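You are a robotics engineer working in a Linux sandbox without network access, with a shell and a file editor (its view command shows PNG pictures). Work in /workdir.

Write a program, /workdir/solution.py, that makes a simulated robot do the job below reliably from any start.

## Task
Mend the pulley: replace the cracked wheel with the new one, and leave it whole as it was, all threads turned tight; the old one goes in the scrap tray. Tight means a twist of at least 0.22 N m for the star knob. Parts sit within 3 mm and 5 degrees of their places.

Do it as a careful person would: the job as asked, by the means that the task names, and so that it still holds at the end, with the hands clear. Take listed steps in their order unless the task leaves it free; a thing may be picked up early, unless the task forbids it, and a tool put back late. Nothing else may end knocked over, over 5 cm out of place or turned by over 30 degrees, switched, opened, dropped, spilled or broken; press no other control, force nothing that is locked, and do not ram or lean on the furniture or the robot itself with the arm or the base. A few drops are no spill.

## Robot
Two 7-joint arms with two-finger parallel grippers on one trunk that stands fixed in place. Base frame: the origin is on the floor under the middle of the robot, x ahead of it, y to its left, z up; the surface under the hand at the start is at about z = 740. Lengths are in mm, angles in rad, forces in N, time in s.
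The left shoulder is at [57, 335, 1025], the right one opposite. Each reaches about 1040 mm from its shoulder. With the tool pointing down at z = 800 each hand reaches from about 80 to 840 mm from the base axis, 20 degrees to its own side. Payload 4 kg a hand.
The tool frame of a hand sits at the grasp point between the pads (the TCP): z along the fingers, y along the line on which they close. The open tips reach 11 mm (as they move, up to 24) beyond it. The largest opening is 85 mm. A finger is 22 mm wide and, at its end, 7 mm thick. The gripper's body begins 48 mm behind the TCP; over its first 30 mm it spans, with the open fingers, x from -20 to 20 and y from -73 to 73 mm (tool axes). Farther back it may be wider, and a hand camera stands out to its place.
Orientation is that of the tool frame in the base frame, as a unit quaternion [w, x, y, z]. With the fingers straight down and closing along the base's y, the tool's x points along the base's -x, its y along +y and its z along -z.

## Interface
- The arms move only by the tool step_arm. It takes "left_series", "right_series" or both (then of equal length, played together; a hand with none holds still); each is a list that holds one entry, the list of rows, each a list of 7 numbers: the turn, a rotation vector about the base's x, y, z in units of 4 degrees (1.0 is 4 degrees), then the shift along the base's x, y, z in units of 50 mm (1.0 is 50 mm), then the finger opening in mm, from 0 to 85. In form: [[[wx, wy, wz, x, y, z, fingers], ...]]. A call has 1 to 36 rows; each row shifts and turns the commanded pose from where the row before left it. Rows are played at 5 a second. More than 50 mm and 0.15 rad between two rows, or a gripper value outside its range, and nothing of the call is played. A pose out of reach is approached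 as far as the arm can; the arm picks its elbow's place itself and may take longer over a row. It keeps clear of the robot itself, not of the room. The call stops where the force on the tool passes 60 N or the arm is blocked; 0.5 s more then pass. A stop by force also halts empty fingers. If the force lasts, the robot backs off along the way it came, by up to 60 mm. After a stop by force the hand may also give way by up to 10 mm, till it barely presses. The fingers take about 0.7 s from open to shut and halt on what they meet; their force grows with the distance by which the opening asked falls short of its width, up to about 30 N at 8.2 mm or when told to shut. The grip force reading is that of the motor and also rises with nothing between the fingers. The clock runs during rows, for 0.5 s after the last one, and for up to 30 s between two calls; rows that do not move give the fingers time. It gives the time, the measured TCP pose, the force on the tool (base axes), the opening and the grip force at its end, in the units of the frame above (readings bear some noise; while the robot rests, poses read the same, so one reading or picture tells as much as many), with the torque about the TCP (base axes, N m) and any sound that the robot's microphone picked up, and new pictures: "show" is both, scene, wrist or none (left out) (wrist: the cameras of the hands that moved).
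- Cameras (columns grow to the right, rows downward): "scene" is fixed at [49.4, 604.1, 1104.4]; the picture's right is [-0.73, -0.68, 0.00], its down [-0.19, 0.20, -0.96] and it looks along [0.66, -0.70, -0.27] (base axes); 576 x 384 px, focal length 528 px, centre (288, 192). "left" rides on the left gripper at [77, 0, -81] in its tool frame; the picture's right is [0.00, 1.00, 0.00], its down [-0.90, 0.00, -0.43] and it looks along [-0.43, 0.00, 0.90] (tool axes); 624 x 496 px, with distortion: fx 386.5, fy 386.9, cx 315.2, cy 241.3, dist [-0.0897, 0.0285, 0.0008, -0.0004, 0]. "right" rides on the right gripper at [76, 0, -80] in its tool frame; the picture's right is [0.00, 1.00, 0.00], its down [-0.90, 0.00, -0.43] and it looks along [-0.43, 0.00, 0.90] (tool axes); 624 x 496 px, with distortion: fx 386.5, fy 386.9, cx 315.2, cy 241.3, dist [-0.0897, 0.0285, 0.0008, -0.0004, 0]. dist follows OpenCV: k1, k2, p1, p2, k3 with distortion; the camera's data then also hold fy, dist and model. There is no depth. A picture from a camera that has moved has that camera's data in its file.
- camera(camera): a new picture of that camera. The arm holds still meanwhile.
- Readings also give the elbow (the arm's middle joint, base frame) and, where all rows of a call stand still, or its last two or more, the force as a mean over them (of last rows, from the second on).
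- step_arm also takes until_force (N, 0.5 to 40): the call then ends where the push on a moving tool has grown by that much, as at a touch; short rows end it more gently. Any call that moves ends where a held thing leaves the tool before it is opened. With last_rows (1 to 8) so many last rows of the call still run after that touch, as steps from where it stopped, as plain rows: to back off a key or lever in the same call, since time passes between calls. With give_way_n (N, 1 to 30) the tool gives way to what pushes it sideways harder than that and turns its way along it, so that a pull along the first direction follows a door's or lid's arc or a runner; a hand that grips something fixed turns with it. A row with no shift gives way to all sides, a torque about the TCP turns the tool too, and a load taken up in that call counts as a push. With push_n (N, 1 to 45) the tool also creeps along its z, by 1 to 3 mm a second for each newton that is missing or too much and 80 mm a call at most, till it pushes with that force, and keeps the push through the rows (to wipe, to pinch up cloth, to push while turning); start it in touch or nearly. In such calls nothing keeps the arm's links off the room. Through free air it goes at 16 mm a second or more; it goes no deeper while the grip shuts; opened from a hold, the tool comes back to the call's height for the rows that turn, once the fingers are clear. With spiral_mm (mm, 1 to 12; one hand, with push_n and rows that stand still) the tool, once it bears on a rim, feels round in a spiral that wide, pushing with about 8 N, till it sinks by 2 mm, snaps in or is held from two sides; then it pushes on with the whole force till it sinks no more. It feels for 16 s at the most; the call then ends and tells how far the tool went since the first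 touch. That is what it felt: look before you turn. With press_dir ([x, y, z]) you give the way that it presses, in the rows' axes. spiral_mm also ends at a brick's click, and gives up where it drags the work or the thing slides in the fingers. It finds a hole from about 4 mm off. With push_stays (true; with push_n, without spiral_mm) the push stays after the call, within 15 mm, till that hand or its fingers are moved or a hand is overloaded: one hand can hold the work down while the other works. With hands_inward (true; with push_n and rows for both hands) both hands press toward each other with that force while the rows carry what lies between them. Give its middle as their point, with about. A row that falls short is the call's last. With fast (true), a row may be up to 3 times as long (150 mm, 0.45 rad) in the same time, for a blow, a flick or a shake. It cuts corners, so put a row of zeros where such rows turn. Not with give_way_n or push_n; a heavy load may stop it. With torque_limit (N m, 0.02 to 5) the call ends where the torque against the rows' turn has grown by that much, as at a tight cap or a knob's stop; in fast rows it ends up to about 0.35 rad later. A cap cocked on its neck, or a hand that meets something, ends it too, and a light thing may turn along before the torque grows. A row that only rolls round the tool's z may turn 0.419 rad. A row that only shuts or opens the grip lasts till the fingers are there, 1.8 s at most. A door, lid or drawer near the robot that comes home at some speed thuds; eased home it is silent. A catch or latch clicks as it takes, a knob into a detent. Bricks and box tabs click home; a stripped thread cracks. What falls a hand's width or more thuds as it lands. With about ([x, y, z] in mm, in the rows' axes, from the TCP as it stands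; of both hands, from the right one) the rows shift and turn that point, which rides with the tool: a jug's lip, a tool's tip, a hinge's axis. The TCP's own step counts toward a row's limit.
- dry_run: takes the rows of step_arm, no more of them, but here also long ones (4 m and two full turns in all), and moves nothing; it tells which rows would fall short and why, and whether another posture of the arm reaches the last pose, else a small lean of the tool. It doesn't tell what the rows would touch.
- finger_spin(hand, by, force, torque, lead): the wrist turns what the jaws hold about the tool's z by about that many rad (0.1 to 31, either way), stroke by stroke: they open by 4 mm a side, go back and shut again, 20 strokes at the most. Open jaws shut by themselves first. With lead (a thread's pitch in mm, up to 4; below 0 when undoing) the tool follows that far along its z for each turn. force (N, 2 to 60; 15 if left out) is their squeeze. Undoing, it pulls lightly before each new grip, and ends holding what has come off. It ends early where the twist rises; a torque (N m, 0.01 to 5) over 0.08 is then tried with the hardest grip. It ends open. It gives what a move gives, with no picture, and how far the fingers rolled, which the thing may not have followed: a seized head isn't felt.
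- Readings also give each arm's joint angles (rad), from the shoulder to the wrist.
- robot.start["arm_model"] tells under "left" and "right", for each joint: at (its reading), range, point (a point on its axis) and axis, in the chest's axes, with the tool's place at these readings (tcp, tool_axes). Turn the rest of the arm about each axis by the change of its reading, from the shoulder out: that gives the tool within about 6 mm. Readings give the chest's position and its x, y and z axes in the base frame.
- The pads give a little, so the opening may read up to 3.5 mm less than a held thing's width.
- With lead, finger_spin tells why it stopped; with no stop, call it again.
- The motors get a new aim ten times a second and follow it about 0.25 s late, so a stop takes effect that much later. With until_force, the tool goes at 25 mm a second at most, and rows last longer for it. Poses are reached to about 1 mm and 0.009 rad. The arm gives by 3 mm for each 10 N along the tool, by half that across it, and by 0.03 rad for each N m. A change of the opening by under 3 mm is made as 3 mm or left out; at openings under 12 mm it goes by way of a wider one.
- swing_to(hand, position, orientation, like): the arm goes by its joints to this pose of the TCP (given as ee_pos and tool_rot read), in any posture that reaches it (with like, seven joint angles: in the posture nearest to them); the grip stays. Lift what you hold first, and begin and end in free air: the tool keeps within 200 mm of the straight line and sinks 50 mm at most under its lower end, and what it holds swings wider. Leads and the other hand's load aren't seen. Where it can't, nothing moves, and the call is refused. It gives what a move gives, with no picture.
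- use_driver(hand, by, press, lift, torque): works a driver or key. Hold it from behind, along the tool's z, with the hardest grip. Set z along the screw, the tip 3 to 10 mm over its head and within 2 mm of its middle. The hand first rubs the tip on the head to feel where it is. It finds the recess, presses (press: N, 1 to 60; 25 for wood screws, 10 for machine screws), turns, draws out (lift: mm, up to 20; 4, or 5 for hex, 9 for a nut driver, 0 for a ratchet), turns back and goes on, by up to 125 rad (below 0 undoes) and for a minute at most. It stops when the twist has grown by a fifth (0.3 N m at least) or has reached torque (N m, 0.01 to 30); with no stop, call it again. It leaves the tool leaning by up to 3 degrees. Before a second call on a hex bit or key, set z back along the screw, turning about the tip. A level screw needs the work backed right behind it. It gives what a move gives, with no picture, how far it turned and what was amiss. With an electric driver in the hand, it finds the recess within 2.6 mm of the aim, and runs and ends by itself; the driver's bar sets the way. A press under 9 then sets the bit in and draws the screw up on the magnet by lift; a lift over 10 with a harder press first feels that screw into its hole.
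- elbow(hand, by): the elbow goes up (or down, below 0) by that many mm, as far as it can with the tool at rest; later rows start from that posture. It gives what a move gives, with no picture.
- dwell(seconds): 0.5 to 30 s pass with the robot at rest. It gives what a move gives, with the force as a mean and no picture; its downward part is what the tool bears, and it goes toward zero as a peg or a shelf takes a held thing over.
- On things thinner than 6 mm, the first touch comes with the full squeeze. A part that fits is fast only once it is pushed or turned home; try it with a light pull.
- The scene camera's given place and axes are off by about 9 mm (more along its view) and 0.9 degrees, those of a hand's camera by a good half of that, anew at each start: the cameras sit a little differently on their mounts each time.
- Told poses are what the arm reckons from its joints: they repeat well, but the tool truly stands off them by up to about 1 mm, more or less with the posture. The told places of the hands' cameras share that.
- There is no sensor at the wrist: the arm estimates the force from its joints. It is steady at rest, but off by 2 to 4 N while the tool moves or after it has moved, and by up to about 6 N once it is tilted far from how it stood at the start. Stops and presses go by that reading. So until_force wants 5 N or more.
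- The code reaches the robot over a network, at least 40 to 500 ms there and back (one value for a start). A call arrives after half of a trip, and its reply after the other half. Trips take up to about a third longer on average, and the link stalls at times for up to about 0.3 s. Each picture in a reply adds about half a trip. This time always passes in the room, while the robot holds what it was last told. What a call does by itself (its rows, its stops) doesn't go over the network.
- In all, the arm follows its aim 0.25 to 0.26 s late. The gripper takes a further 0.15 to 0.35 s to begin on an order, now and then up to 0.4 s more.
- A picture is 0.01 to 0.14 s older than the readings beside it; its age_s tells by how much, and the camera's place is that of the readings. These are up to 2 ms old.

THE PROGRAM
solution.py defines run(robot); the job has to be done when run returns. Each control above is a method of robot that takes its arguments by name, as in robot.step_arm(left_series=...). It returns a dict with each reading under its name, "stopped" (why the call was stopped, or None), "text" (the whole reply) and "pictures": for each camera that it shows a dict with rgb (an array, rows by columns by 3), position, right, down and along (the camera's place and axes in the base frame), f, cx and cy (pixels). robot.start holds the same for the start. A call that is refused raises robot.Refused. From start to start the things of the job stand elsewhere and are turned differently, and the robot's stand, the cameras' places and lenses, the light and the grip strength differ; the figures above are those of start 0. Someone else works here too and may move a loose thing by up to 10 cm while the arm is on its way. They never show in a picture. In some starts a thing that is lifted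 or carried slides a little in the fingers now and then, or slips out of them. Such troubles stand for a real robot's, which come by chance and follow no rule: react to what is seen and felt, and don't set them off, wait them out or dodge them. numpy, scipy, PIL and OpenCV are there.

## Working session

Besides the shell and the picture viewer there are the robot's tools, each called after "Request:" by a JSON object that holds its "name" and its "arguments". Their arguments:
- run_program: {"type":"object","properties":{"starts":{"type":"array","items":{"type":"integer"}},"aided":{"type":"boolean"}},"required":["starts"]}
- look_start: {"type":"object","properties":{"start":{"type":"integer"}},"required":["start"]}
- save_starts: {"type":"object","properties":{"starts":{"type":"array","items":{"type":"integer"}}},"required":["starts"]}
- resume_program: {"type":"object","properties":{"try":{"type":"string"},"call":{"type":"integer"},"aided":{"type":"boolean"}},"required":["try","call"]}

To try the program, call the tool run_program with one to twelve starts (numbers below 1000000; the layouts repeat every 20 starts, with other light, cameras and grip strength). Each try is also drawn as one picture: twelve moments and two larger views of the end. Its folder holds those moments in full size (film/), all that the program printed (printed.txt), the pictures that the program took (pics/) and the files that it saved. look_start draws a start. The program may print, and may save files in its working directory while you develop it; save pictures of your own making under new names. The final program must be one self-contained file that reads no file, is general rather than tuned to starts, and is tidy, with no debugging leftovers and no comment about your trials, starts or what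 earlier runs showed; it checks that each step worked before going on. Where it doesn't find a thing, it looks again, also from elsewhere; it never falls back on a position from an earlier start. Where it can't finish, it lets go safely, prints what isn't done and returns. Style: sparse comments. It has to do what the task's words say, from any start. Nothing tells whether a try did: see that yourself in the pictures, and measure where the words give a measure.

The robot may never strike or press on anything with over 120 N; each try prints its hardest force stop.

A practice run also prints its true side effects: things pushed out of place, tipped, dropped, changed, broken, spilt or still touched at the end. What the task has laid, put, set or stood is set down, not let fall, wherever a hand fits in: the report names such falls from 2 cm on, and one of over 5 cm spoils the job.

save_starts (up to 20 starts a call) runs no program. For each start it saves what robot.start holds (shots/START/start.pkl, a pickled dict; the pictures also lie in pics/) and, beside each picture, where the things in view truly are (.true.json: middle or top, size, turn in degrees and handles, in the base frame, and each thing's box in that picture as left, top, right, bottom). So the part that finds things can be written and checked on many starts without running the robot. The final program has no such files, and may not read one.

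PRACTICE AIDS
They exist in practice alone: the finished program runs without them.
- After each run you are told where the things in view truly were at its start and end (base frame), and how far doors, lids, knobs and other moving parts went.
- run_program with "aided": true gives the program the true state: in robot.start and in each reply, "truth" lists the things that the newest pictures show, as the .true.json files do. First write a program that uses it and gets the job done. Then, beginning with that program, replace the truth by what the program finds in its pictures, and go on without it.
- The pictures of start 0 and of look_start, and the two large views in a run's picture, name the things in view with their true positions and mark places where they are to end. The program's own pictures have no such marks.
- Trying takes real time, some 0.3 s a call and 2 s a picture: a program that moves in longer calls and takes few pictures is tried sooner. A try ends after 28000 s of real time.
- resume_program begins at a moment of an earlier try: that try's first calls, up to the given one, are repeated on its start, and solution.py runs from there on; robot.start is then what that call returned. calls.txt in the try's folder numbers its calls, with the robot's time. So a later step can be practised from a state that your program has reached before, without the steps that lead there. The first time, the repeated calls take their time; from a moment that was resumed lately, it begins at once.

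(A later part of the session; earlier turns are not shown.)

```bash
cd /workdir && cat src/d_arm.py src/e_bench.py
```

```text
# ---------------------------------------------------------------- arms

DOWN = np.diag([-1.0, 1.0, -1.0])
HAND_LENGTH = 309.5
LEAST_STRETCH, FULL_STRETCH = 300.0, 731.0
WRIST_TURN = 155.0
PLAY = 14.0


def hand_pose(position, yaw, lean=(0, 0, 0)):
    return pose(position, turn(lean) @ about_z(yaw) @ DOWN)


def yaw_and_lean(tool):
    lean = unit(np.cross(-UP, tool[:3, 2])) * np.arccos(np.clip(-tool[2, 2], -1, 1))
    return heading(turn(-lean) @ -tool[:3, 0]), lean


@lru_cache(maxsize=None)
def hand_points(opening):
    """Points, in the tool frame, on the fingers, the gripper's body and the camera."""
    fingers = [box_points(low, high, 5 if high[2] > 0 else 9) for low, high in finger_boxes(opening)]
    body = box_points((-42, -42, -200), (42, 42, -78), 20)
    camera = box_points((40, -26, -125), (102, 26, -62), 12)
    return np.vstack(fingers + [body, camera])


def still(opening):
    return [0, 0, 0, 0, 0, 0, opening]


class Arm:
    def __init__(self, robot, side):
        self.robot, self.side = robot, side
        self.sign = 1 if side == 'left' else -1
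        self.shoulder = np.add(robot.start['chest position'], (60, 330 * self.sign, 0))
        self.home = self.shoulder + (350, 20 * self.sign, 20)
        self.mount = np.zeros(6)
        self.load = self.held = self.held_width = None
        self.read(robot.start)
        self.aim, self.opening = self.tool, min(self.width, 85)
        self.posture = [*self.joints[:6], 0]

    def read(self, reply):
        w, x, y, z = reply[self.side + '_tool_rot']
        self.tool = pose(reply[self.side + '_ee_pos'], Rotation.from_quat([x, y, z, w]).as_matrix())
        self.width = reply[self.side + '_gripper_width']
        self.twist = reply[self.side + '_wrist_torque'][2]
        self.joints = reply[self.side + '_joint angles']

    def ask(self, control, **arguments):
        try:
            reply = getattr(self.robot, control)(**arguments)
        except self.robot.Refused as refusal:
            raise Trouble(f'a move was refused: {refusal}')
        self.read(reply)
        return reply

    def easy_yaw(self, position):
        """The hand's yaw there with the last joint in the middle of its range."""
        return heading(position[:3] - self.shoulder) + 180

    def wound(self, tool):
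        """How far the wrist is turned from the middle of its range."""
        return (yaw_and_lean(tool)[0] - self.easy_yaw(tool[:, 3]) + 180) % 360 - 180

    def stretch(self, tool):
        return np.linalg.norm(tool[:3, 3] - HAND_LENGTH * tool[:3, 2] - self.shoulder)

    def hemmed_in(self, tool):
        """Whether the other hand, waiting at its home, is in the way."""
        return apart(apply(tool, [(0, 0, -150), (0, 0, -HAND_LENGTH)]), self.home * (1, -1, 1)).min() < 190

    def stance(self, position, wound):
        """A pose at that place, leaning outward no more than it takes to reach it."""
        position = np.asarray(position, float)
        axis = unit(np.cross(position - self.shoulder, UP))
        for angle in np.radians(np.arange(0, 50, 0.5)):
            tool = hand_pose(position, self.easy_yaw(position) + wound, axis * angle)
            if self.stretch(tool) < FULL_STRETCH - 7:
                return tool
        return self.stance(position - 30 * unit(position - self.shoulder) * (1, 1, 0), wound)

    def path(self, goal, via=None, step=20):
        """Poses from here to the goal that keep the wrist inside its range."""
        (yaw, lean), start, end = yaw_and_lean(self.aim), self.aim[:3, 3], goal[:3, 3]
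        felt = self.easy_yaw(start) - self.sign * np.degrees(self.joints[6])
        yaw += 360 * round((felt - yaw) / 360)
        swing, tip = self.easy_yaw(end) + self.wound(goal) - yaw, yaw_and_lean(goal)[1] - lean
        corners = np.array([start, end if via is None else via, end])
        run = np.r_[0, np.cumsum(np.linalg.norm(np.diff(corners, axis=0), axis=1) + 1e-6)]
        count = 1 + int(max(run[-1] / step, (np.radians(abs(swing)) + np.linalg.norm(tip)) / 0.135))
        return [hand_pose([np.interp(t * run[-1], run, line) for line in corners.T], yaw + t * swing, lean + t * tip)
                for t in np.linspace(0, 1, count + 1)]

    def rows_through(self, poses, step):
        rows = []
        for a, b in zip([self.aim] + poses, poses):
            spin, shift = turn_vector(b[:3, :3] @ a[:3, :3].T), b[:3, 3] - a[:3, 3]
            count = 1 + int(max(np.linalg.norm(shift) / step, np.linalg.norm(spin) / 0.145))
            rows += [[*np.degrees(spin) / 4 / count, *shift / 50 / count, self.opening]] * count
        return rows

    def play(self, rows, **options):
        """Play the rows; tell why they were stopped, if they were."""
        stopped = None
        while rows and not stopped:
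            batch, rows = np.array(rows[:36], float), rows[36:]
            reply = self.ask('step_arm', **{self.side + '_series': [batch.tolist()]}, **options)
            stopped, self.opening = reply['stopped'], batch[-1, 6]
            for row in batch:
                self.aim = pose(self.aim[:3, 3] + 50 * row[3:6], turn(np.radians(4 * row[:3])) @ self.aim[:3, :3])
            if stopped and 'line' in stopped:
                way = unit(batch[:, 3:6].sum(0))
                self.aim = shifted(self.aim, way * (way @ (self.tool - self.aim)[:3, 3]))
            if stopped and 'line' not in stopped or self.off(self.aim) > 4:
                self.aim = self.tool
            self.check_load(stopped or '')
        return stopped

    def check_load(self, stopped=''):
        part = self.load
        if part:
            part.pose = self.tool @ self.held
            if self.width < 0.6 * self.held_width or 'left the tool' in stopped:
                self.load, part.lost = None, True
                raise Trouble(f'the {part.name} slipped out of the fingers')

    def off(self, goal):
        return mismatch(goal, self.tool)

    def follow(self, poses, step=30):
        """Move through free air."""
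        for leg in (poses, poses[-1:], poses[-1:]):
            stopped = self.play(self.rows_through(leg, step))
            if stopped:
                raise Trouble(f'the {self.side} arm was stopped: {stopped}')
            error = inverse(self.aim) @ self.tool
            self.aim = self.aim @ pose(0.35 * error[:3, 3], turn(0.35 * turn_vector(error[:3, :3])))
            if self.off(poses[-1]) < 2.2:
                return
        raise Trouble(f'the {self.side} arm did not get there')

    def feel(self, goal, step=4, force=7):
        """Move straight and gently; tell how far short of the goal a touch stopped the hand."""
        short = np.inf
        for _ in range(4):
            if not self.play(self.rows_through([goal], step), until_force=force):
                return 0
            before, short = short, np.linalg.norm((goal - self.tool)[:3, 3])
            if before - short < 1.2:
                break
        return short

    def untangle(self):
        """Go home by the joints if the forearm has turned over."""
        if abs(self.joints[4]) > 1.7:
            self.play(self.rows_through([shifted(self.tool, UP * (TABLE + 250 - self.tool[2, 3]))], 20))
            x, y, z, w = Rotation.from_matrix(self.stance(self.home, 0)[:3, :3]).as_quat().tolist()
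            self.ask('swing_to', hand=self.side, position=list(self.home), orientation=[w, x, y, z], like=self.posture)
            self.aim = self.tool

    def fingers(self, opening):
        self.play([still(opening)])

    def let_go(self):
        self.load = None
        self.fingers(min(self.width + PLAY, 85))

    def roll_rows(self, degrees, opening, rise=0.0):
        count = 1 + int(abs(degrees) / 23.5)
        return [[*-self.aim[:3, 2] * degrees / 4 / count, 0, 0, rise / 50 / count, opening]] * count

    def rest(self):
        self.ask('dwell', seconds=0.5)
        self.check_load()

    def look(self):
        self.rest()
        picture = self.robot.camera(camera=self.side)['pictures'][self.side]
        return Shot(picture, self.mount, self.tool, self.width)


# ---------------------------------------------------------------- what lies where

STUD_TOP = TABLE + 79
THREAD = 9.0
SEEN = 0.38
LEANS = {'knob': (0, 180, 47, 90), 'hanger': (0, 106, 15, 40, 75), 'spacer': (0, 90, 25), 'ring': (0, 90, 25),
         'wheel': (0, 20, 40, 180, 160), 'plate': (0, 15, 35, 55), 'tray': (0,)}
LEDGES = (4, 29, 40, 54, 67, 77)
# Where parts wait, before the pulley and toward their own end of it, so that none is carried over another.
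PARKING = {'plate': (105, 0), 'hanger': (178, 0), 'knob': (75, 180), 'spacer': (145, 150), 'ring': (10, 172)}


class Chart:
    """A map of the table."""
    LOW, HIGH = np.array([150, -700]), np.array([1150, 850])

    def __init__(self, cell, value):
        self.cell = cell
        self.values = np.full(((self.HIGH - self.LOW) // cell).astype(int), value, np.float32)

    def cells(self, points):
        cells = np.round((points[..., :2] - self.LOW) / self.cell)
        return np.clip(cells, 0, np.array(self.values.shape) - 1).astype(np.int32)

    def points(self):
        xy = np.moveaxis(np.indices(self.values.shape), 0, -1) * self.cell + self.LOW
        return np.dstack([xy, np.full(self.values.shape, TABLE)])

    def __call__(self, points):
        cells = self.cells(np.asarray(points))
        return self.values[cells[..., 0], cells[..., 1]]


class Bench:
    """The parts, and the bare table between them. The frame's x points to the stud of the cracked wheel."""

    def __init__(self):
        self.nest = Part('nest', 'nest', 'dark')
        self.frame = Part('frame', 'frame', 'red')
        self.old = Part('cracked wheel', 'wheel', 'pale', (STUD, 8))
        self.new = Part('new wheel', 'wheel', 'dark', (STUD, 8))
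        self.sound = Part('sound wheel', 'wheel', 'dark', (-STUD, 8))
        self.rings = [Part('thrust ring', 'ring', 'yellow', (x, 40)) for x in (STUD, -STUD)]
        self.plate = Part('side plate', 'plate', 'red', (0, 50))
        self.spacers = [Part('spacer', 'spacer', 'pale', (x, 54)) for x in (STUD, -STUD)]
        self.hanger = Part('hanger', 'hanger', 'pale', (0, 63))
        self.knobs = [Part('star knob', 'knob', 'dark', (x, 67)) for x in (STUD, -STUD)]
        self.tray = Part('scrap tray', 'tray', 'yellow')
        whole = [self.frame, self.old, self.sound, *self.rings, self.plate, *self.spacers, self.hanger, *self.knobs]
        for part in whole:
            part.mounted = True
        self.parts = whole + [self.nest, self.new, self.tray]
        self.room, self.ground = Chart(5, 100), Chart(5, 0)

    @property
    def scene(self):
        return [part for part in self.parts if not part.lost]

    @property
    def pulley(self):
        return [part for part in self.scene if part.mounted]

    def place_pulley(self, frame):
        for part in self.parts:
            if part.mounted or part is self.nest:
                part.pose, part.lost = frame @ part.seat, False

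    def seat(self, part):
        return self.frame.pose @ part.seat

    def entry(self, part):
        """Where the part comes to rest when it is put on: a knob on top of its thread, anything else in its seat."""
        return shifted(self.seat(part), UP * THREAD * (part.kind == 'knob'))

    def hulls(self, without=None):
        return [(apply(part.pose, slab.hull()), slab.solid)
                for part in self.scene if part is not without for slab in part.slabs]

    def relief(self, margin, without=None, cell=1):
        """The height of whatever is known to stand on the table, grown sideways by the margin."""
        chart = Chart(cell, TABLE)
        for points, solid in sorted(self.hulls(without), key=lambda pair: pair[0][:, 2].max()):
            outline, top = cv2.convexHull(chart.cells(points)[:, ::-1].copy()), points[:, 2].max()
            cv2.polylines(chart.values, [outline], True, top, max(1, round(2 * margin / cell)))
            if solid:
                cv2.fillConvexPoly(chart.values, outline, top)
        return chart

    def clearance(self, shots):
        """How far each place is from anything that is neither bare table nor a thing of the job."""
        points, seen, marked = self.room.points(), False, False
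        for shot in shots:
            colour = cv2.GaussianBlur(shot.colour, (0, 0), 1.2) + 0.02
            green = colour[..., 1]
            rough = cv2.morphologyEx(np.log(green), cv2.MORPH_GRADIENT, np.ones((5, 5))) > 0.13
            odd = rough | (green < 0.55) | (np.abs(colour / green[..., None] - 1).max(-1) > 0.12)
            pixels = shot.project(points)
            inside = sample(shot.window * shot.past([hull for hull, _ in self.hulls()], 8), pixels) > 0.99
            seen, marked = seen | inside, marked | inside & (sample(odd.astype(np.float32), pixels) > 0.5)
        known = self.relief(25, cell=self.room.cell).values > TABLE
        return ndimage.distance_transform_edt(seen & ~marked | known) * self.room.cell

    def extend_ground(self, shots):
        """Map where a stray part could lie: on open table, or close to the things of the job."""
        cell = self.ground.cell
        table = ndimage.distance_transform_edt(self.clearance(shots) < 25) * cell < 30
        near = self.relief(45, cell=cell).values > TABLE
        self.ground.values = ndimage.binary_fill_holes(self.ground.values + table + near)

    def is_free(self, points, relief):
        return relief(points).max() <= TABLE and self.room(points).min() > 8

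    def spots(self, part, attitude):
        """Free places for the part in that attitude, the handiest first."""
        points = self.room.points()
        gap = Chart(self.room.cell, 0)
        gap.values = ndimage.distance_transform_edt(self.relief(0, part, gap.cell).values <= TABLE) * gap.cell
        spine = np.linspace(-1, 1, 7)[:, None] * attitude[:3, 0] * (0 if part.round else part.length - part.width)
        spare = np.min([np.minimum(self.room(points + step) - 8, gap(points + step)) for step in spine], axis=0)
        spare -= part.width
        cost = apart(points, part.berth) + 2 * np.maximum(points[..., 0] - self.frame.at[0], 0)
        cost += np.where(spare < 14, np.inf, 4 * np.maximum(28 - spare, 0))
        for _ in range(12):
            best = np.unravel_index(np.argmin(cost), cost.shape)
            if np.isfinite(cost[best]):
                yield shifted(attitude, points[best] * (1, 1, 0))
            cost[apart(points, points[best]) < 55] = np.inf

    def allot_berths(self):
        """Choose where each part is to wait, the long ones first."""
        self.old.berth = self.new.berth = self.frame.at + (-40, 220, 0)
        for part in (self.plate, self.hanger, *self.knobs, *self.spacers, self.rings[0]):
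            ahead, aside = PARKING[part.kind]
            part.berth = self.frame.at + (-ahead, aside * np.sign(part.at[1] - self.frame.at[1]), 0)
            part.pose = next(self.spots(part, as_it_lies(part)), part.pose)
            part.berth = part.at
        self.place_pulley(self.frame.pose)

    def forbid(self, place):
        self.room.values = np.minimum(self.room.values, apart(self.room.points(), place))

    def measure(self, part, shots):
        """Fit the part to the pictures from about where it is; tell how well it fits."""
        scene, start, tries = self.scene, part.pose, []
        for roll in part.rolls:
            part.pose = start @ pose(rotation=about_z(roll))
            refine([part], shots, scene, (5, 5, 0.3, 0, 0, 5), (14, 9, 6))
            rough = part.pose
            if part is not self.tray:
                refine([part], shots, scene, (3, 3, 3, 5, 5, 5), (6, 4, 3))
                if part.height < 10 and tilt(part.pose) > 90:
                    part.pose = part.pose @ pose(UP * part.height, turn((np.pi, 0, 0)))
                if tilt(part.pose) > max(2, 110 / part.length):
                    tries.append((support(part, shots, scene) - 0.08, part.pose))
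            for frame in (rough, part.pose):
                if tilt(frame) < 12:
                    part.pose = pose(apply(frame, UP * part.height) - UP * part.height, about_z(heading(frame[:, 0])))
                    refine([part], shots, scene, (3, 3, 2, 0, 0, 3), (7, 5, 3))
                    tries.append((support(part, shots, scene), part.pose))
        part.pose = max(tries, key=first)[1]
        return support(part, shots, scene)

    def plausible(self, part):
        """Whether the part rests on something, is inside nothing, and is not where it was looked for in vain."""
        points, core, others = part.points, apply(part.pose, part.core), [p for p in self.scene if p is not part]
        height = points[:, 2].min() - TABLE
        gaps = [min(other.distance(points).min(), part.distance(other.points).min()) for other in others]
        return (height > -5 and min([height] + gaps) < 5
                and not any((other.distance(core) < -1).mean() > 0.2 for other in others)
                and not any(np.linalg.norm(part.middle - decoy) < 5 for decoy in part.decoys))

    def guesses(self, part, survey, lean):
        if part.pose is None:
            return survey.candidates(part, attitudes(part, lean), 8, self.scene)
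        found = survey.candidates(part, attitudes(part, lean), 16, self.scene, self.ground(survey.grid))
        below = self.relief(part.length, cell=5)(survey.grid) - TABLE
        for ledge in LEDGES if part is not self.tray and (part.round or not lean) else []:
            found += survey.candidates(part, attitudes(part, lean, TABLE + ledge), 4, self.scene, below > ledge - 3)
        return found + ([] if lean else [part.pose, self.seat(part), self.entry(part)])

    def spot(self, part, shots, centre, radius):
        """Search the pictures for the part; once it has been seen, in any attitude and also on other things."""
        before, part.lost = part.pose, True
        self.extend_ground(shots)
        scene, survey = self.scene, Survey(shots, part.tint, centre, radius, max(1.5, radius / 170))
        taken, fine = {shot: outlines(shot, scene) for shot in shots}, [(SEEN - 0.05, before)]

        def evidence():
            in_seat = apart(part.at, self.seat(part)[:, 3]) < 3
            return support(part, shots, scene, None if in_seat else taken), part.pose

        for lean in [0] if before is None else LEANS[part.kind]:
            part.pose, rough = before, []
            for part.pose in self.guesses(part, survey, lean):
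                refine([part], shots, scene, (4, 4, 2, 0, 0, 8), (8, 5))
                rough.append(evidence())
            for _, part.pose in sorted(rough, key=first, reverse=True)[:5]:
                self.measure(part, shots)
                if self.plausible(part) and (before is None or self.ground(part.middle)):
                    fine.append(evidence())
            if max(fine, key=first)[0] > 0.55:
                break
        part.pose = max(fine, key=first)[1]
        part.lost = part.pose is before
        if not part.lost and not part.round and part.pose[:3, 0] @ self.frame.pose[:3, 0] < 0:
            part.pose = part.pose @ pose(rotation=about_z(180))
        return not part.lost

    def audit(self, shots):
        """Count as lost the loose parts that should show in the pictures and do not."""
        for part in self.scene:
            if not part.mounted and part is not self.nest:
                before, others = part.pose, [other for other in self.scene if other is not part]
                views = [shot for shot in shots if np.linalg.norm(shot.camera[:3, 3] - part.at) < 330
                         and shot.shows(apply(before, part.core), others).mean() > 0.7]
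                refine([part], views, self.scene, (2, 2, 0, 0, 0, 2), (6, 4, 3))
                part.pose, part.lost = before, bool(views) and support(part, views, self.scene) < 0.25

    def measure_pulley(self, shots):
        firm = [part for part in self.pulley if part.kind != 'knob']
        before = self.frame.pose
        refine(firm, shots, self.scene, (3, 3, 1, 0, 0, 2), (10, 6, 4, 3))
        for part in self.pulley:
            if part not in firm:
                part.pose = self.frame.pose @ inverse(before) @ part.pose
        return max(support(part, shots, self.scene) for part in firm)

    def sight_pulley(self, shot, guesses):
        """How well the whole pulley fits one picture, and its pose there, from guesses at the side plate's pose."""
        tries = [(0, None)]
        for guess in guesses:
            self.place_pulley(guess @ inverse(self.plate.seat))
            bulk = [self.plate, self.nest, self.old, self.sound, self.hanger]
            refine(bulk, [shot], self.scene, (8, 8, 10, 0.5, 0.5, 3), (16, 11, 7, 4))
            tries.append((np.mean([support(part, [shot], self.scene) for part in bulk[:2]]), self.nest.pose))
        return max(tries, key=first)

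    def calibrate(self, mount, shots):
        """Find the error of a camera's told pose, and the pulley's place, from views of the whole pulley."""
        plate, start, sightings = self.plate, self.frame.pose, []
        turns = [resting(plate, 0, heading(start[:, 0]) + spin, plate.at[2] + rise)
                 for spin, rise in product((-3, 0, 3), (-15, 0, 15))]
        spread, mount[:] = np.array([6, 6, 12, 0.7, 0.7, 0.7, 15, 15, 4]), 0
        marks = apply(plate.seat, plate.core / 2)
        for shot in shots:
            fit, frame = self.sight_pulley(shot, Survey([shot], 'red', start[:, 3], 150, 2).candidates(plate, turns, 4))
            if fit > 0:
                sightings.append((shot, fit, shot.project(apply(frame, marks))))

        def arrange(numbers):
            mount[:] = numbers[:6]
            self.place_pulley(start @ nudge((*numbers[6:8], 0, 0, 0, numbers[8])))

        def misses(numbers):
            arrange(numbers)
            errors = [(shot.project(apply(self.frame.pose, marks)) - seen) * fit ** 3 for shot, fit, seen in sightings]
            return np.r_[numbers / spread, 30 * numbers[3:6], np.ravel(errors)]

        rough = least_squares(misses, np.zeros(9), loss='soft_l1', x_scale=spread).x
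        firm = [part for part in self.pulley if part.kind != 'knob']
        adjust(firm, shots, self.scene, lambda numbers: arrange(rough + numbers), spread, (12, 9, 6, 6, 4, 4, 3, 3))
        if min(support(plate, [shot], self.scene) for shot in shots) < SEEN:
            arrange(np.zeros(9))
            return False
        refine([self.nest], shots, self.scene, (1, 1, 0, 0, 0, 1))
        return True
```

```bash
cd /workdir && cat src/f_plan.py
```

```text
# ---------------------------------------------------------------- choosing grips

# Height of the grip on the part, its width, how far the fingertips pass it, and its turns about the part's axis.
ANY, ACROSS, ALONG = range(0, 360, 15), (0, 180), (90, 270)
GRIPS = {'knob': [(17, 34.5, 8.6, ANY)],
         'wheel': [(27, 29.5, 4.5, ANY)],
         'ring': [(4.5, 25, 2.9, ANY)],
         'spacer': [(4.5, 23.5, 2.9, ANY)],
         'plate': [(8, 14, 2.6, ACROSS), (8, 44, 2.6, ALONG)],
         'hanger': [(23, 8, 14, ACROSS), (21, 38, 4, ALONG)]}
Grip = namedtuple('Grip', 'cost arm width tool')
Plan = namedtuple('Plan', 'arm width opening start end goal final')


def lean_of(tool):
    return 180 - tilt(tool)


def span(points, half_width, depth):
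    """Where jaws that reach to that depth close on the points: both sides, and how far the touches are offset."""
    held = points[(np.abs(points[:, 0]) < half_width) & (points[:, 2] < depth)]
    low, high = held[:, 1].min(), held[:, 1].max()
    a, b = held[held[:, 1] < low + 0.7, ::2], held[held[:, 1] > high - 0.7, ::2]
    return low, high, apart(a[:, None], b).min()


class Planner:
    """Finds an arm and a grip that can take a part from where it lies to a goal."""

    def __init__(self, bench, arms, part, play=PLAY):
        self.bench, self.arms, self.part, self.play = bench, arms, part, play
        self.relief = bench.relief(play / 7, part)
        self.starts = {}

    def effort(self, arm, tool):
        stretch = arm.stretch(shifted(tool, UP * max(20, STUD_TOP + 45 - tool[2, 3])))
        lean, wound = lean_of(tool), arm.wound(tool)
        if not LEAST_STRETCH < stretch < FULL_STRETCH or arm.hemmed_in(tool):
            return np.inf
        if lean > 58 or abs(wound) > WRIST_TURN - max(lean - 25, 0):
            return np.inf
        crowded = max(0, 40 - self.bench.room(apply(tool, (105, 0, -80)))) / 8 + 6 * max(tool[0, 0] - 0.2, 0)
        return lean + max(stretch - 690, 400 - stretch, 0) / 8 + crowded + abs(wound) / 100

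    def gap(self, tool, width, play):
        """How far the hand, shut and open, stays above everything else."""
        points = apply(tool, np.vstack([hand_points(round(width)), hand_points(round(width + play))]))
        return (points[:, 2] - self.relief(points)).min()

    def rated(self, arm, width, tool, cost):
        failures = sum(mismatch(tool, failed) < 25 for failed in self.part.failed_grips)
        cost += self.effort(arm, tool) + abs(arm.wound(tool) - arm.wound(arm.tool)) / 90
        return Grip(cost + 2.5 * self.arms.index(arm) + 25 * failures, arm, width, tool)

    @cached_property
    def grips(self):
        part, options = self.part, []
        upright = tilt(part.pose) < 3
        for arm, (rank, (height, width, depth, spins)) in product(self.arms, enumerate(GRIPS[part.kind])):
            zero = heading(part.pose[:3, :3].T @ (-arm.tool[:3, 0] if upright else UP)) if part.round else 0
            for spin, pitch in product(spins, range(-30, 31, 3) if upright else range(-180, 180, 6)):
                grip = pose(UP * height, about_z(zero + spin) @ DOWN @ turn((0, np.radians(pitch), 0)))
                tool = part.pose @ grip @ pose(UP * (depth - tip_reach(width)))
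                if abs(tool[2, 1]) < 0.6 and tool[2, 2] < -0.5:
                    options.append(self.rated(arm, width, tool, abs(pitch) / 2 + 100 * abs(tool[2, 1]) + 40 * rank))
        return [option for option in options if np.isfinite(option.cost)]

    @cached_property
    def rough_grips(self):
        """Grips from above across whatever sticks up, good only for getting the part out into the open."""
        part, options = self.part, []
        for arm, along, wound in product(self.arms, [0] if part.round else range(-45, 46, 15), range(-120, 121, 10)):
            tool = arm.stance(part.middle + along * part.pose[:3, 0], wound)
            skin = apply(inverse(tool) @ part.pose, np.vstack([slab.hull(7) for slab in part.slabs]))
            top = skin[np.abs(skin[:, 0]) < 11, 2].min()
            for depth in (4, 7, 11, 16, 22, 28):
                low, high, offset = span(skin, 11, top + depth)
                if high - low < 65 and np.ptp(span(skin, 13, top + depth + 2)[:2]) < high - low + 1:
                    grip = tool @ pose((0, (low + high) / 2, top + depth + 1 - tip_reach(high - low)))
                    options.append(self.rated(arm, high - low, grip, 80 * offset / (high - low) + abs(along) - depth))
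        return [option for option in options if np.isfinite(option.cost)]

    def cleared(self, grip):
        """The hand's pose for the grip, raised a little if the fingertips need it; None if there is no room."""
        gap, fingers = self.gap(grip.tool, grip.width, self.play), hand_points(round(grip.width + 7))
        for rise in np.arange(0, 2.1 + 11 * np.sin(np.radians(lean_of(grip.tool)))):
            raised = shifted(grip.tool, UP * rise)
            if gap + rise > 0.7 and self.part.distance(apply(raised, fingers)).min() > 1:
                return raised
        return None

    def usable(self, grips):
        for grip in grips:
            if id(grip) not in self.starts:
                self.starts[id(grip)] = self.cleared(grip)
            if self.starts[id(grip)] is not None:
                yield grip.arm, grip.width, self.starts[id(grip)]

    def ending(self, arm, width, start, goal, slack=0.0):
        """The easiest pose of the hand that brings the part, gripped at start, to the goal."""
        grip, ends = inverse(self.part.pose) @ start, []
        if self.part.round and tilt(goal) < max(3, tilt(self.part.pose) - 1):
            goal = goal @ pose(rotation=about_z(-heading(grip[:, 1])))
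        flips = (0, 180) if tilt(goal) > 3 else (0,)
        for spin, flip in product(ANY if self.part.round or slack > 5 else (0,), flips):
            turned = pose(goal[:3, 3], about_z(spin) @ goal[:3, :3] @ about_z(flip))
            end = turned @ grip
            ends.append((self.effort(arm, end) + abs(arm.wound(end) - arm.wound(start)) / 90, end, turned))
        for cost, end, turned in sorted(ends, key=first):
            if np.isfinite(cost):
                rise = max(0, 0.3 - self.gap(end, width, PLAY))
                if rise <= slack and (slack < 5 or self.bench.is_free(apply(turned, self.part.hull), self.relief)):
                    return shifted(end, UP * rise), shifted(turned, UP * rise)
        return None

    def first_plan(self, grips, goal, final, slack):
        for arm, width, start in islice(self.usable(grips), 40):
            ending = self.ending(arm, width, start, goal, slack)
            if ending:
                return Plan(arm, width, width + self.play, start, *ending, final)
        return None

    def plan(self, goal, final, slack=0.0):
        over, ranked = hand_pose((*goal[:2, 3], STUD_TOP + 45), 0), []
        stretch = {arm: np.inf if arm.hemmed_in(over) else arm.stretch(over) for arm in self.arms}
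        for grip in self.grips:
            lean = abs(lean_of(inverse(self.part.pose) @ grip.tool) - tilt(goal))
            if lean < (13 if final else 56) and stretch[grip.arm] < FULL_STRETCH + 5 * lean:
                ranked.append((grip.cost + lean ** 2 / 40 + max(stretch[grip.arm] - 690, 0) / 8, grip))
        return self.first_plan([grip for _, grip in sorted(ranked, key=first)], goal, final, slack)

    def asides(self):
        """Plans that set the part on a free place, as nearly upright as one grip can bring it."""
        part, now = self.part, tilt(self.part.pose)
        leans = [0] + [lean for lean in (20, 47, 65, 90, 105) if lean < now - 20]
        for slack, lean, spin in product((3, 10), leans, [0] if part.round else [0, 90]):
            attitude = resting(part, lean, heading(self.bench.frame.pose[:, 0]) + spin)
            for spot in islice(self.bench.spots(part, attitude), 4 if now > 20 else None):
                yield self.plan(spot, False, slack)

    def rescues(self):
        """Plans that set the part on another free place, leaning as it does."""
        for spot in self.bench.spots(self.part, as_it_lies(self.part)):
            if apart(spot[:, 3], self.part.at) > 25:
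                yield self.first_plan(sorted(self.rough_grips, key=first), spot, False, 10)
```

```bash
cd /workdir && cat src/g_job.py
```

```text
# ---------------------------------------------------------------- the job

CLEAR = 45.0
PITCH = 1.5
STROKE = 280.0


class Job:
    def __init__(self, robot):
        self.robot, self.bench = robot, Bench()
        self.arms = [Arm(robot, 'left'), Arm(robot, 'right')]

    # -- getting about

    def travel(self, arm, goal):
        """Bring the hand to the goal, over everything on the way; far places are reached from the robot's side."""
        bench, via = self.bench, None
        if not bench.frame.lost:
            near, far = sorted((arm.aim[:3, 3], goal[:3, 3]), key=lambda point: point[0])
            if far[0] > max(near[0], bench.frame.at[0]) + 30:
                via = np.array([max(near[0], bench.frame.at[0]), far[1], far[2]])
        path = arm.path(goal, via, 20 if arm.load else 30)
        body = hand_points(round(arm.width))
        if arm.load:
            body = np.vstack([body, apply(arm.held, np.vstack([arm.load.hull, arm.load.hull * (0.5, 0.5, 1),
                                                               arm.load.hull * (1, 0, 1)]))])
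        else:
            body = np.vstack([body, hand_points(round(arm.opening))])
        relief, needed = bench.relief(10, arm.load, 2), []
        for frame in path:
            points = apply(frame, body)
            needed.append(frame[2, 3] + (np.maximum(relief(points) + 9, TABLE + CLEAR) - points[:, 2]).max())
        places = np.array([frame[:3, 3] for frame in path])
        heights = np.maximum((needed - apart(places[:, None], places)).max(1), places[:, 2])
        arm.follow([shifted(frame, UP * (z - frame[2, 3])) for frame, z in zip(path, heights)] + [goal], 36)

    def retire(self, arm):
        self.travel(arm, arm.stance(arm.home, 0))

    def use(self, arm):
        """Make it the working arm, with the other out of its way."""
        if arm is not self.arms[0]:
            self.retire(self.arms[0])
            self.arms.reverse()
        return arm

    def nearest_arm(self, point):
        tool = hand_pose((point[0], point[1], TABLE), 0)
        return self.use(min(self.arms, key=lambda arm: (arm.hemmed_in(tool), max(apart(arm.shoulder, point), 670))))

    def view(self, arm, position, wound):
        if not arm.load:
            arm.opening = 85
        self.travel(arm, arm.stance(position, np.clip(wound, -WRIST_TURN, WRIST_TURN)))
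        return arm.look()

    def close_views(self, arm, point, wound):
        """Two pictures of a point: from straight above, and from where the hand will come down on it."""
        over = np.array([point[0], point[1], max(point[2] + 45, TABLE + 75)])
        forward = arm.stance(over, wound)[:3, 0] * (1, 1, 0)
        return [self.view(arm, over - forward * back, wound) for back in (50, 0)]

    # -- finding things

    def find_pulley(self):
        bench, plate = self.bench, self.bench.plate
        for x, y in ((600, 90), (700, 60), (480, 90), (620, 300), (600, -160), (760, 220)):
            arm = self.nearest_arm((x, y))
            shot = self.view(arm, (x, y, TABLE + 320), -WRIST_TURN * arm.sign)
            turns = attitudes(plate, 0, TABLE + plate.seat[2, 3])
            fit, frame = bench.sight_pulley(shot, Survey([shot], 'red', (x, y), 380, 3).candidates(plate, turns, 8))
            if fit > SEEN and abs(frame[2, 3] - TABLE) < 35:
                return bench.place_pulley(pose((*frame[:2, 3], TABLE), about_z(heading(frame[:, 0]))))
        raise Trouble('the pulley was not found')

    def find_cracked_side(self, shots):
        """The cracked wheel is the bleached one."""
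        bench, light = self.bench, []
        for wheel in (bench.old, bench.sound):
            face = apply(wheel.pose, 40 * circle(60) + 21.5 * UP)
            seen = [sample(shot.colour, shot.project(face))[shot.shows(face, bench.scene)] for shot in shots]
            light.append(np.median(np.vstack(seen)))
        if max(light) < 1.3 * min(light):
            raise Trouble('neither wheel stands out as the cracked one')
        if light[0] < light[1]:
            bench.place_pulley(bench.frame.pose @ pose(rotation=about_z(180)))

    def look_around(self):
        bench = self.bench
        overview = [Shot(self.robot.start['pictures'][arm.side], arm.mount, arm.tool, arm.width) for arm in self.arms]
        self.retire(self.arms[1])
        self.find_pulley()
        for arm in list(self.arms):
            self.use(arm)
            for height in (155, 180, 165):
                over = bench.frame.at + UP * height
                shots = [self.view(arm, over, wound * arm.sign) for wound in (-145, -50, 50, 145)]
                if bench.calibrate(arm.mount, shots):
                    break
            else:
                raise Trouble(f'the {arm.side} camera could not make out the pulley')
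            self.find_cracked_side(shots)
            for x, y in ((-150, 100), (-150, 280), (0, 280)):
                overview.append(self.view(arm, bench.frame.at + (x, y * arm.sign, 310), WRIST_TURN * arm.sign))
        for part in (bench.tray, bench.new):
            if not bench.spot(part, overview, bench.frame.at, 520):
                self.sweep(part)
        bench.room.values = bench.clearance(overview)
        bench.extend_ground(overview)
        bench.allot_berths()
        return True

    def sweep(self, part):
        """Look for the part all over the table."""
        for side in (1, -1):
            for x, y in ((-120, 120), (40, 200), (40, 380), (-120, 380)):
                centre = self.bench.frame.at + (x, y * side, 0)
                centre[1] = max(centre[1], -360)
                arm = self.nearest_arm(centre)
                shots = [self.view(arm, centre + UP * 310, wound * arm.sign) for wound in (-100, 20, 140)]
                if self.bench.spot(part, shots, centre, 300):
                    return
        raise Defeat(f'the {part.name} was not found')

    def look_about(self, place):
        """Four pictures around a place, which also show whether anything there has been moved."""
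        centre = np.array([min(place[0], self.bench.frame.at[0]), place[1], TABLE + 190])
        arm = self.nearest_arm(centre)
        way = -1 if arm.wound(arm.tool) < 0 else 1
        shots = [self.view(arm, centre, wound * way) for wound in (135, 45, -45, -135)]
        self.bench.audit(shots)
        return shots

    def take_stock(self):
        """Find whatever has dropped or was moved: first around where it last was."""
        bench = self.bench
        for part in bench.parts * 2:
            if part.lost:
                if not bench.spot(part, self.look_about(part.at), part.at, 240):
                    self.sweep(part)
                part.mounted = self.on_stud(part)
                if part is not bench.tray and part.at[0] < bench.frame.at[0] + 60:
                    arm = self.nearest_arm(part.at)
                    self.inspect(arm, part, arm.wound(arm.tool))

    def inspect(self, arm, part, wound):
        """Measure the part from near by."""
        bench = self.bench
        shots = self.close_views(arm, (*part.middle[:2], part.points[:, 2].max()), wound)
        part.mounted = False
        if apart(part.at, bench.frame.at) < STUD + 15:
            bench.measure_pulley(shots)
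        self.confirm(part, shots)
        part.mounted = self.on_stud(part)
        bench.audit(shots)

    def confirm(self, part, shots):
        """Fit the part to the pictures; it counts as lost if it is not there."""
        bench, before, middle = self.bench, part.pose, part.middle
        if bench.measure(part, shots) < 1.25 * SEEN or not bench.plausible(part):
            part.pose = before
            if not bench.spot(part, shots, middle, 30 + part.size) or support(part, shots, bench.scene) < SEEN:
                part.pose, part.lost = before, True
                part.decoys.append(middle)
                raise Trouble(f'the {part.name} is not where it was')
        part.decoys.clear()

    def inspect_pulley(self, arm, tool):
        if self.bench.measure_pulley(self.close_views(arm, (*tool[:2, 3], STUD_TOP), arm.wound(tool))) < SEEN:
            raise Trouble('the pulley is not where it was')

    def inspect_load(self, arm):
        """Measure how the part sits in the fingers."""
        part, shots = arm.load, [arm.look()]
        scene, tries = [part], []
        for slide in (0, 4):
            part.pose = shifted(arm.tool @ arm.held, -UP * slide)
            refine([part], shots, scene, (2, 1, 2, 0, 5, 1), (14, 9, 6, 4, 3), arm.tool[:3, :3])
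            tries.append((support(part, shots, scene) - slide / 200, part.pose))
        fit, found = max(tries, key=lambda pair: pair[0])
        if fit > SEEN:
            arm.held = inverse(arm.tool) @ found
        part.pose = arm.tool @ arm.held
        return fit > SEEN

    # -- telling where a part has got to

    def above_seat(self, part):
        return part.at[2] - self.bench.seat(part)[2, 3]

    def on_stud(self, part):
        error = inverse(self.bench.seat(part)) @ part.pose
        aligned = part.round or abs(error[1, 0]) < 0.05
        return aligned and apart(error[:, 3], (0, 0)) < 2.5 and tilt(error) < 4 and -2.5 < error[2, 3] < 80

    def seated(self, part):
        return self.on_stud(part) and part.at[2] < self.bench.entry(part)[2, 3] + 2.6

    def laid_aside(self, part):
        return apart(part.at, part.berth) < 30 and tilt(part.pose) < 3 and abs(part.at[2] - TABLE) < 3

    def scrapped(self, part):
        points = apply(inverse(self.bench.tray.pose), part.points)
        return (np.abs(points[:, :2]) < self.bench.tray.slabs[0].half).all() and points[:, 2].min() < 20

    # -- moving parts

    def grip(self, arm, tool, width, opening):
        arm.opening = opening
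        self.travel(arm, shifted(tool, UP * max(24, TABLE + CLEAR + 24 - tool[2, 3])))
        if arm.feel(tool) > 2:
            raise Trouble('something is in the way of the fingers')
        arm.fingers(0)
        if not 0.6 * width - 1 < arm.width < width + 4:
            raise Trouble('the fingers did not close on the part')

    def pick(self, part, plan):
        arm = plan.arm
        part.failed_grips.append(plan.start)
        self.grip(arm, plan.start, plan.width, plan.opening)
        arm.load, arm.held, arm.held_width = part, inverse(arm.tool) @ part.pose, arm.width
        rise = STUD_TOP + 9 - part.at[2] if part.mounted else 12
        part.mounted = False
        if arm.feel(shifted(arm.aim, UP * rise), force=14) > 3:
            arm.feel(plan.start)
            arm.let_go()
            raise Trouble(f'the {part.name} is stuck')
        part.failed_grips.clear()

    def hover(self, arm, goal, rise):
        """Bring the held part above its goal, making up for any slide in the fingers; give the hand's last pose."""
        end = goal @ inverse(arm.held)
        for _ in range(3):
            if arm.off(shifted(end, UP * rise)) > 12:
                self.travel(arm, shifted(end, UP * rise))
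            self.inspect_load(arm)
            end = goal @ inverse(arm.held)
            slid = arm.off(shifted(end, UP * rise))
            arm.follow([shifted(end, UP * rise)], 8)
            if slid < 4:
                break
        return end

    def lay_down(self, arm, goal):
        end = goal @ inverse(arm.held)
        self.travel(arm, shifted(end, UP * CLEAR))
        if arm.feel(shifted(end, UP * 14), 3) > 2 or arm.feel(shifted(self.hover(arm, goal, 14), -UP * 6), 3) > 11:
            self.bench.forbid(goal[:3, 3])
            raise Trouble('the place is not free')
        arm.load.berth = goal[:3, 3]
        arm.let_go()

    def thread_on(self, arm, goal):
        """Lower the held part over the studs, feeling for its holes where it catches."""
        for _ in range(3):
            end = self.hover(arm, goal, STUD_TOP + 9 - goal[2, 3])
            for _ in range(4):
                below = shifted(arm.aim, UP * (end[2, 3] - 4 - arm.aim[2, 3]))
                if arm.feel(below, 3) < 5.8:
                    return arm.let_go()
                caught = arm.tool[2, 3]
                arm.play([still(0)] * 2, push_n=9, spiral_mm=3, press_dir=[0, 0, -1])
                if arm.tool[2, 3] > caught - 1.5:
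                    break
            arm.feel(shifted(arm.aim, UP * (STUD_TOP + 9 - arm.load.at[2])), force=14)
        raise Trouble(f'the {arm.load.name} does not go on')

    def withdraw(self):
        """Get the working hand empty and clear."""
        arm = self.arms[0]
        if arm.load:
            self.unload(arm)
        elif arm.opening == 0 and arm.width > 3:
            arm.let_go()
        arm.untangle()
        wound = np.clip(arm.wound(arm.tool), -WRIST_TURN, WRIST_TURN)
        self.travel(arm, arm.stance((*arm.tool[:2, 3], max(arm.tool[2, 3], TABLE + 150)), wound))

    def unload(self, arm):
        part = arm.load
        planner = Planner(self.bench, [arm], part)
        for attitude in (resting(part, 0, heading(self.bench.frame.pose[:, 0])), as_it_lies(part)):
            for spot in self.bench.spots(part, attitude):
                ending = planner.ending(arm, arm.width, arm.tool, spot, 10)
                if ending:
                    return self.lay_down(arm, ending[1])
        raise Trouble(f'there is no free place for the {part.name}')

    def bring(self, part, arrived, target=None):
        """Move the part to its seat, to the tray or, with no target, aside; tell whether it is seen to be there."""
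        bench = self.bench
        if arrived(part):
            return True
        plan = self.plan(part, target)
        arm = self.use(plan.arm)
        if plan.final and target is bench.frame:
            self.inspect_pulley(arm, plan.end)
        self.inspect(arm, part, arm.wound(plan.start))
        plan = self.plan(part, target)
        if plan.arm is arm and not arrived(part) and bench.scene == bench.parts:
            self.pick(part, plan)
            if not plan.final:
                self.lay_down(arm, plan.goal)
            elif target is bench.frame:
                self.thread_on(arm, plan.goal)
            else:
                self.travel(arm, shifted(plan.end, UP * CLEAR))
                self.confirm(target, [arm.look()])
                self.lay_down(arm, pose(target.at + UP * 4, plan.goal[:3, :3]))
            self.inspect(arm, part, arm.wound(arm.tool))
        return arrived(part)

    def plan(self, part, target):
        planners = [Planner(self.bench, self.arms, part, play) for play in (PLAY, PLAY / 2)]
        plans = [planner.asides() for planner in planners] + [planner.rescues() for planner in planners]
        if target:
            goal = shifted(target.pose, UP * 4) if target is self.bench.tray else self.bench.entry(part)
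            plans.insert(0, (planner.plan(goal, True, 1) for planner in planners))
        for plan in chain(*plans):
            if plan:
                return plan
        part.lost = True
        raise Trouble(f'no hand can get at the {part.name}')

    def check_scrap(self):
        bench, arm = self.bench, self.nearest_arm(self.bench.tray.at)
        if self.scrapped(bench.old):
            shots = [self.view(arm, bench.tray.at + (-20, 0, 190), arm.wound(arm.tool))]
            self.confirm(bench.tray, shots)
            self.confirm(bench.old, shots)
        return self.bring(bench.old, self.scrapped, bench.tray)

    # -- the star knobs

    def take_knob(self, knob, wound):
        arm = self.nearest_arm(knob.at)
        self.inspect(arm, knob, wound)
        if not knob.mounted:
            raise Trouble('the star knob is off its stud')
        height, width, depth, _ = GRIPS['knob'][0]
        place = knob.at + UP * (height - depth + tip_reach(width))
        self.grip(arm, hand_pose(place, arm.easy_yaw(place) + wound), width, width + PLAY)
        return arm

    def spin(self, knob, way, strokes):
        """Turn the knob up (way 1) or down (-1) its thread; tell whether it went tight."""
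        arm = self.take_knob(knob, -way * STROKE / 2)
        for stroke in range(strokes):
            if stroke:
                if arm.play([still(48)] + arm.roll_rows(-way * STROKE, 48) + [still(0)]) or arm.width < 30:
                    raise Trouble('the fingers lost the star knob')
            height = arm.aim[2, 3]
            rows = arm.roll_rows(way * STROKE, 0, way * PITCH * STROKE / 360)
            stopped = arm.play(rows, **({'torque_limit': 0.45} if way < 0 else {}))
            above = np.clip(self.above_seat(knob) + arm.aim[2, 3] - height, 0, THREAD)
            knob.pose = shifted(knob.pose, UP * (above - self.above_seat(knob)))
            if stopped:
                break
        arm.let_go()
        return bool(stopped)

    def undo_knob(self, knob):
        """Unscrew the knob; the last strokes are counted from the height that it is seen at."""
        for goal in (THREAD - 3, THREAD + 1.2):
            if not knob.mounted:
                break
            self.spin(knob, 1, max(1, int(np.ceil((goal - self.above_seat(knob)) / (PITCH * STROKE / 360)))))
            self.inspect(self.arms[0], knob, STROKE / 2)
            if knob.mounted and self.above_seat(knob) < min(goal, THREAD) - 2.2:
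                return False
        return True

    def wring(self, knob):
        """Twist the seated knob in small steps; give the twist that it took."""
        arm = self.take_knob(knob, 60)
        loaded, slack = [], []
        arm.let_go()
        for _ in range(5):
            arm.play(arm.roll_rows(-4, arm.opening))
            slack.append(arm.twist)
        arm.fingers(0)
        for _ in range(12):
            arm.play(arm.roll_rows(-4, 0))
            loaded.append(arm.twist - np.mean(slack))
            if len(loaded) > 2 and np.mean(loaded[-3:]) > 0.55:
                break
        arm.let_go()
        return np.mean(loaded[len(loaded) // 2:])

    def put_on_knob(self, knob):
        return (self.bring(knob, self.seated, self.bench.frame) and self.spin(knob, -1, 5)
                and self.wring(knob) > 0.3 and self.above_seat(knob) < 2)

    # -- all of it

    def persist(self, attempt, *arguments):
        """Repeat the attempt until it reports that it is done."""
        troubled = False
        for _ in range(16):
            try:
                if troubled:
                    self.withdraw()
                if attempt != self.look_around:
                    if troubled and self.bench.scene == self.bench.parts:
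                        self.look_about(self.arms[0].tool[:3, 3])
                    self.take_stock()
                troubled = False
                if attempt(*arguments):
                    return
            except Trouble as trouble:
                print(f'Trying again: {trouble}.')
                troubled = True
        raise Defeat('too many attempts failed')

    def finish(self):
        """Leave the hands empty and clear."""
        arm = self.arms[0]
        for tries_left in (3, 2, 1, 0):
            try:
                if arm.load and tries_left < 2:
                    arm.feel(shifted(arm.aim, UP * (TABLE - arm.load.points[:, 2].min())))
                    arm.let_go()
                self.withdraw()
                return self.retire(arm)
            except Trouble as trouble:
                print(f'The hand is not clear yet: {trouble}.')

    def steps(self):
        bench = self.bench
        stack = [bench.hanger, *bench.spacers[::-1], bench.plate, bench.rings[0]]
        yield 'find the things', self.look_around
        for knob in bench.knobs:
            yield 'undo a star knob', self.undo_knob, knob
            yield 'take off that knob', self.bring, knob, self.laid_aside
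        for part in stack:
            yield f'take off the {part.name}', self.bring, part, self.laid_aside
        yield 'put the cracked wheel in the scrap tray', self.bring, bench.old, self.scrapped, bench.tray
        for part in [bench.new] + stack[::-1]:
            yield f'put on the {part.name}', self.bring, part, self.seated, bench.frame
        for knob in bench.knobs[::-1]:
            yield 'put on and tighten a star knob', self.put_on_knob, knob
        yield 'check the scrap tray', self.check_scrap


def run(robot):
    job = Job(robot)
    steps = list(job.steps())
    try:
        while steps:
            job.persist(*steps[0][1:])
            steps.pop(0)
    except Defeat as defeat:
        print(f'Stopped: {defeat}. Not done: ' + '; '.join(step[0] for step in steps) + '.')
    job.finish()
```

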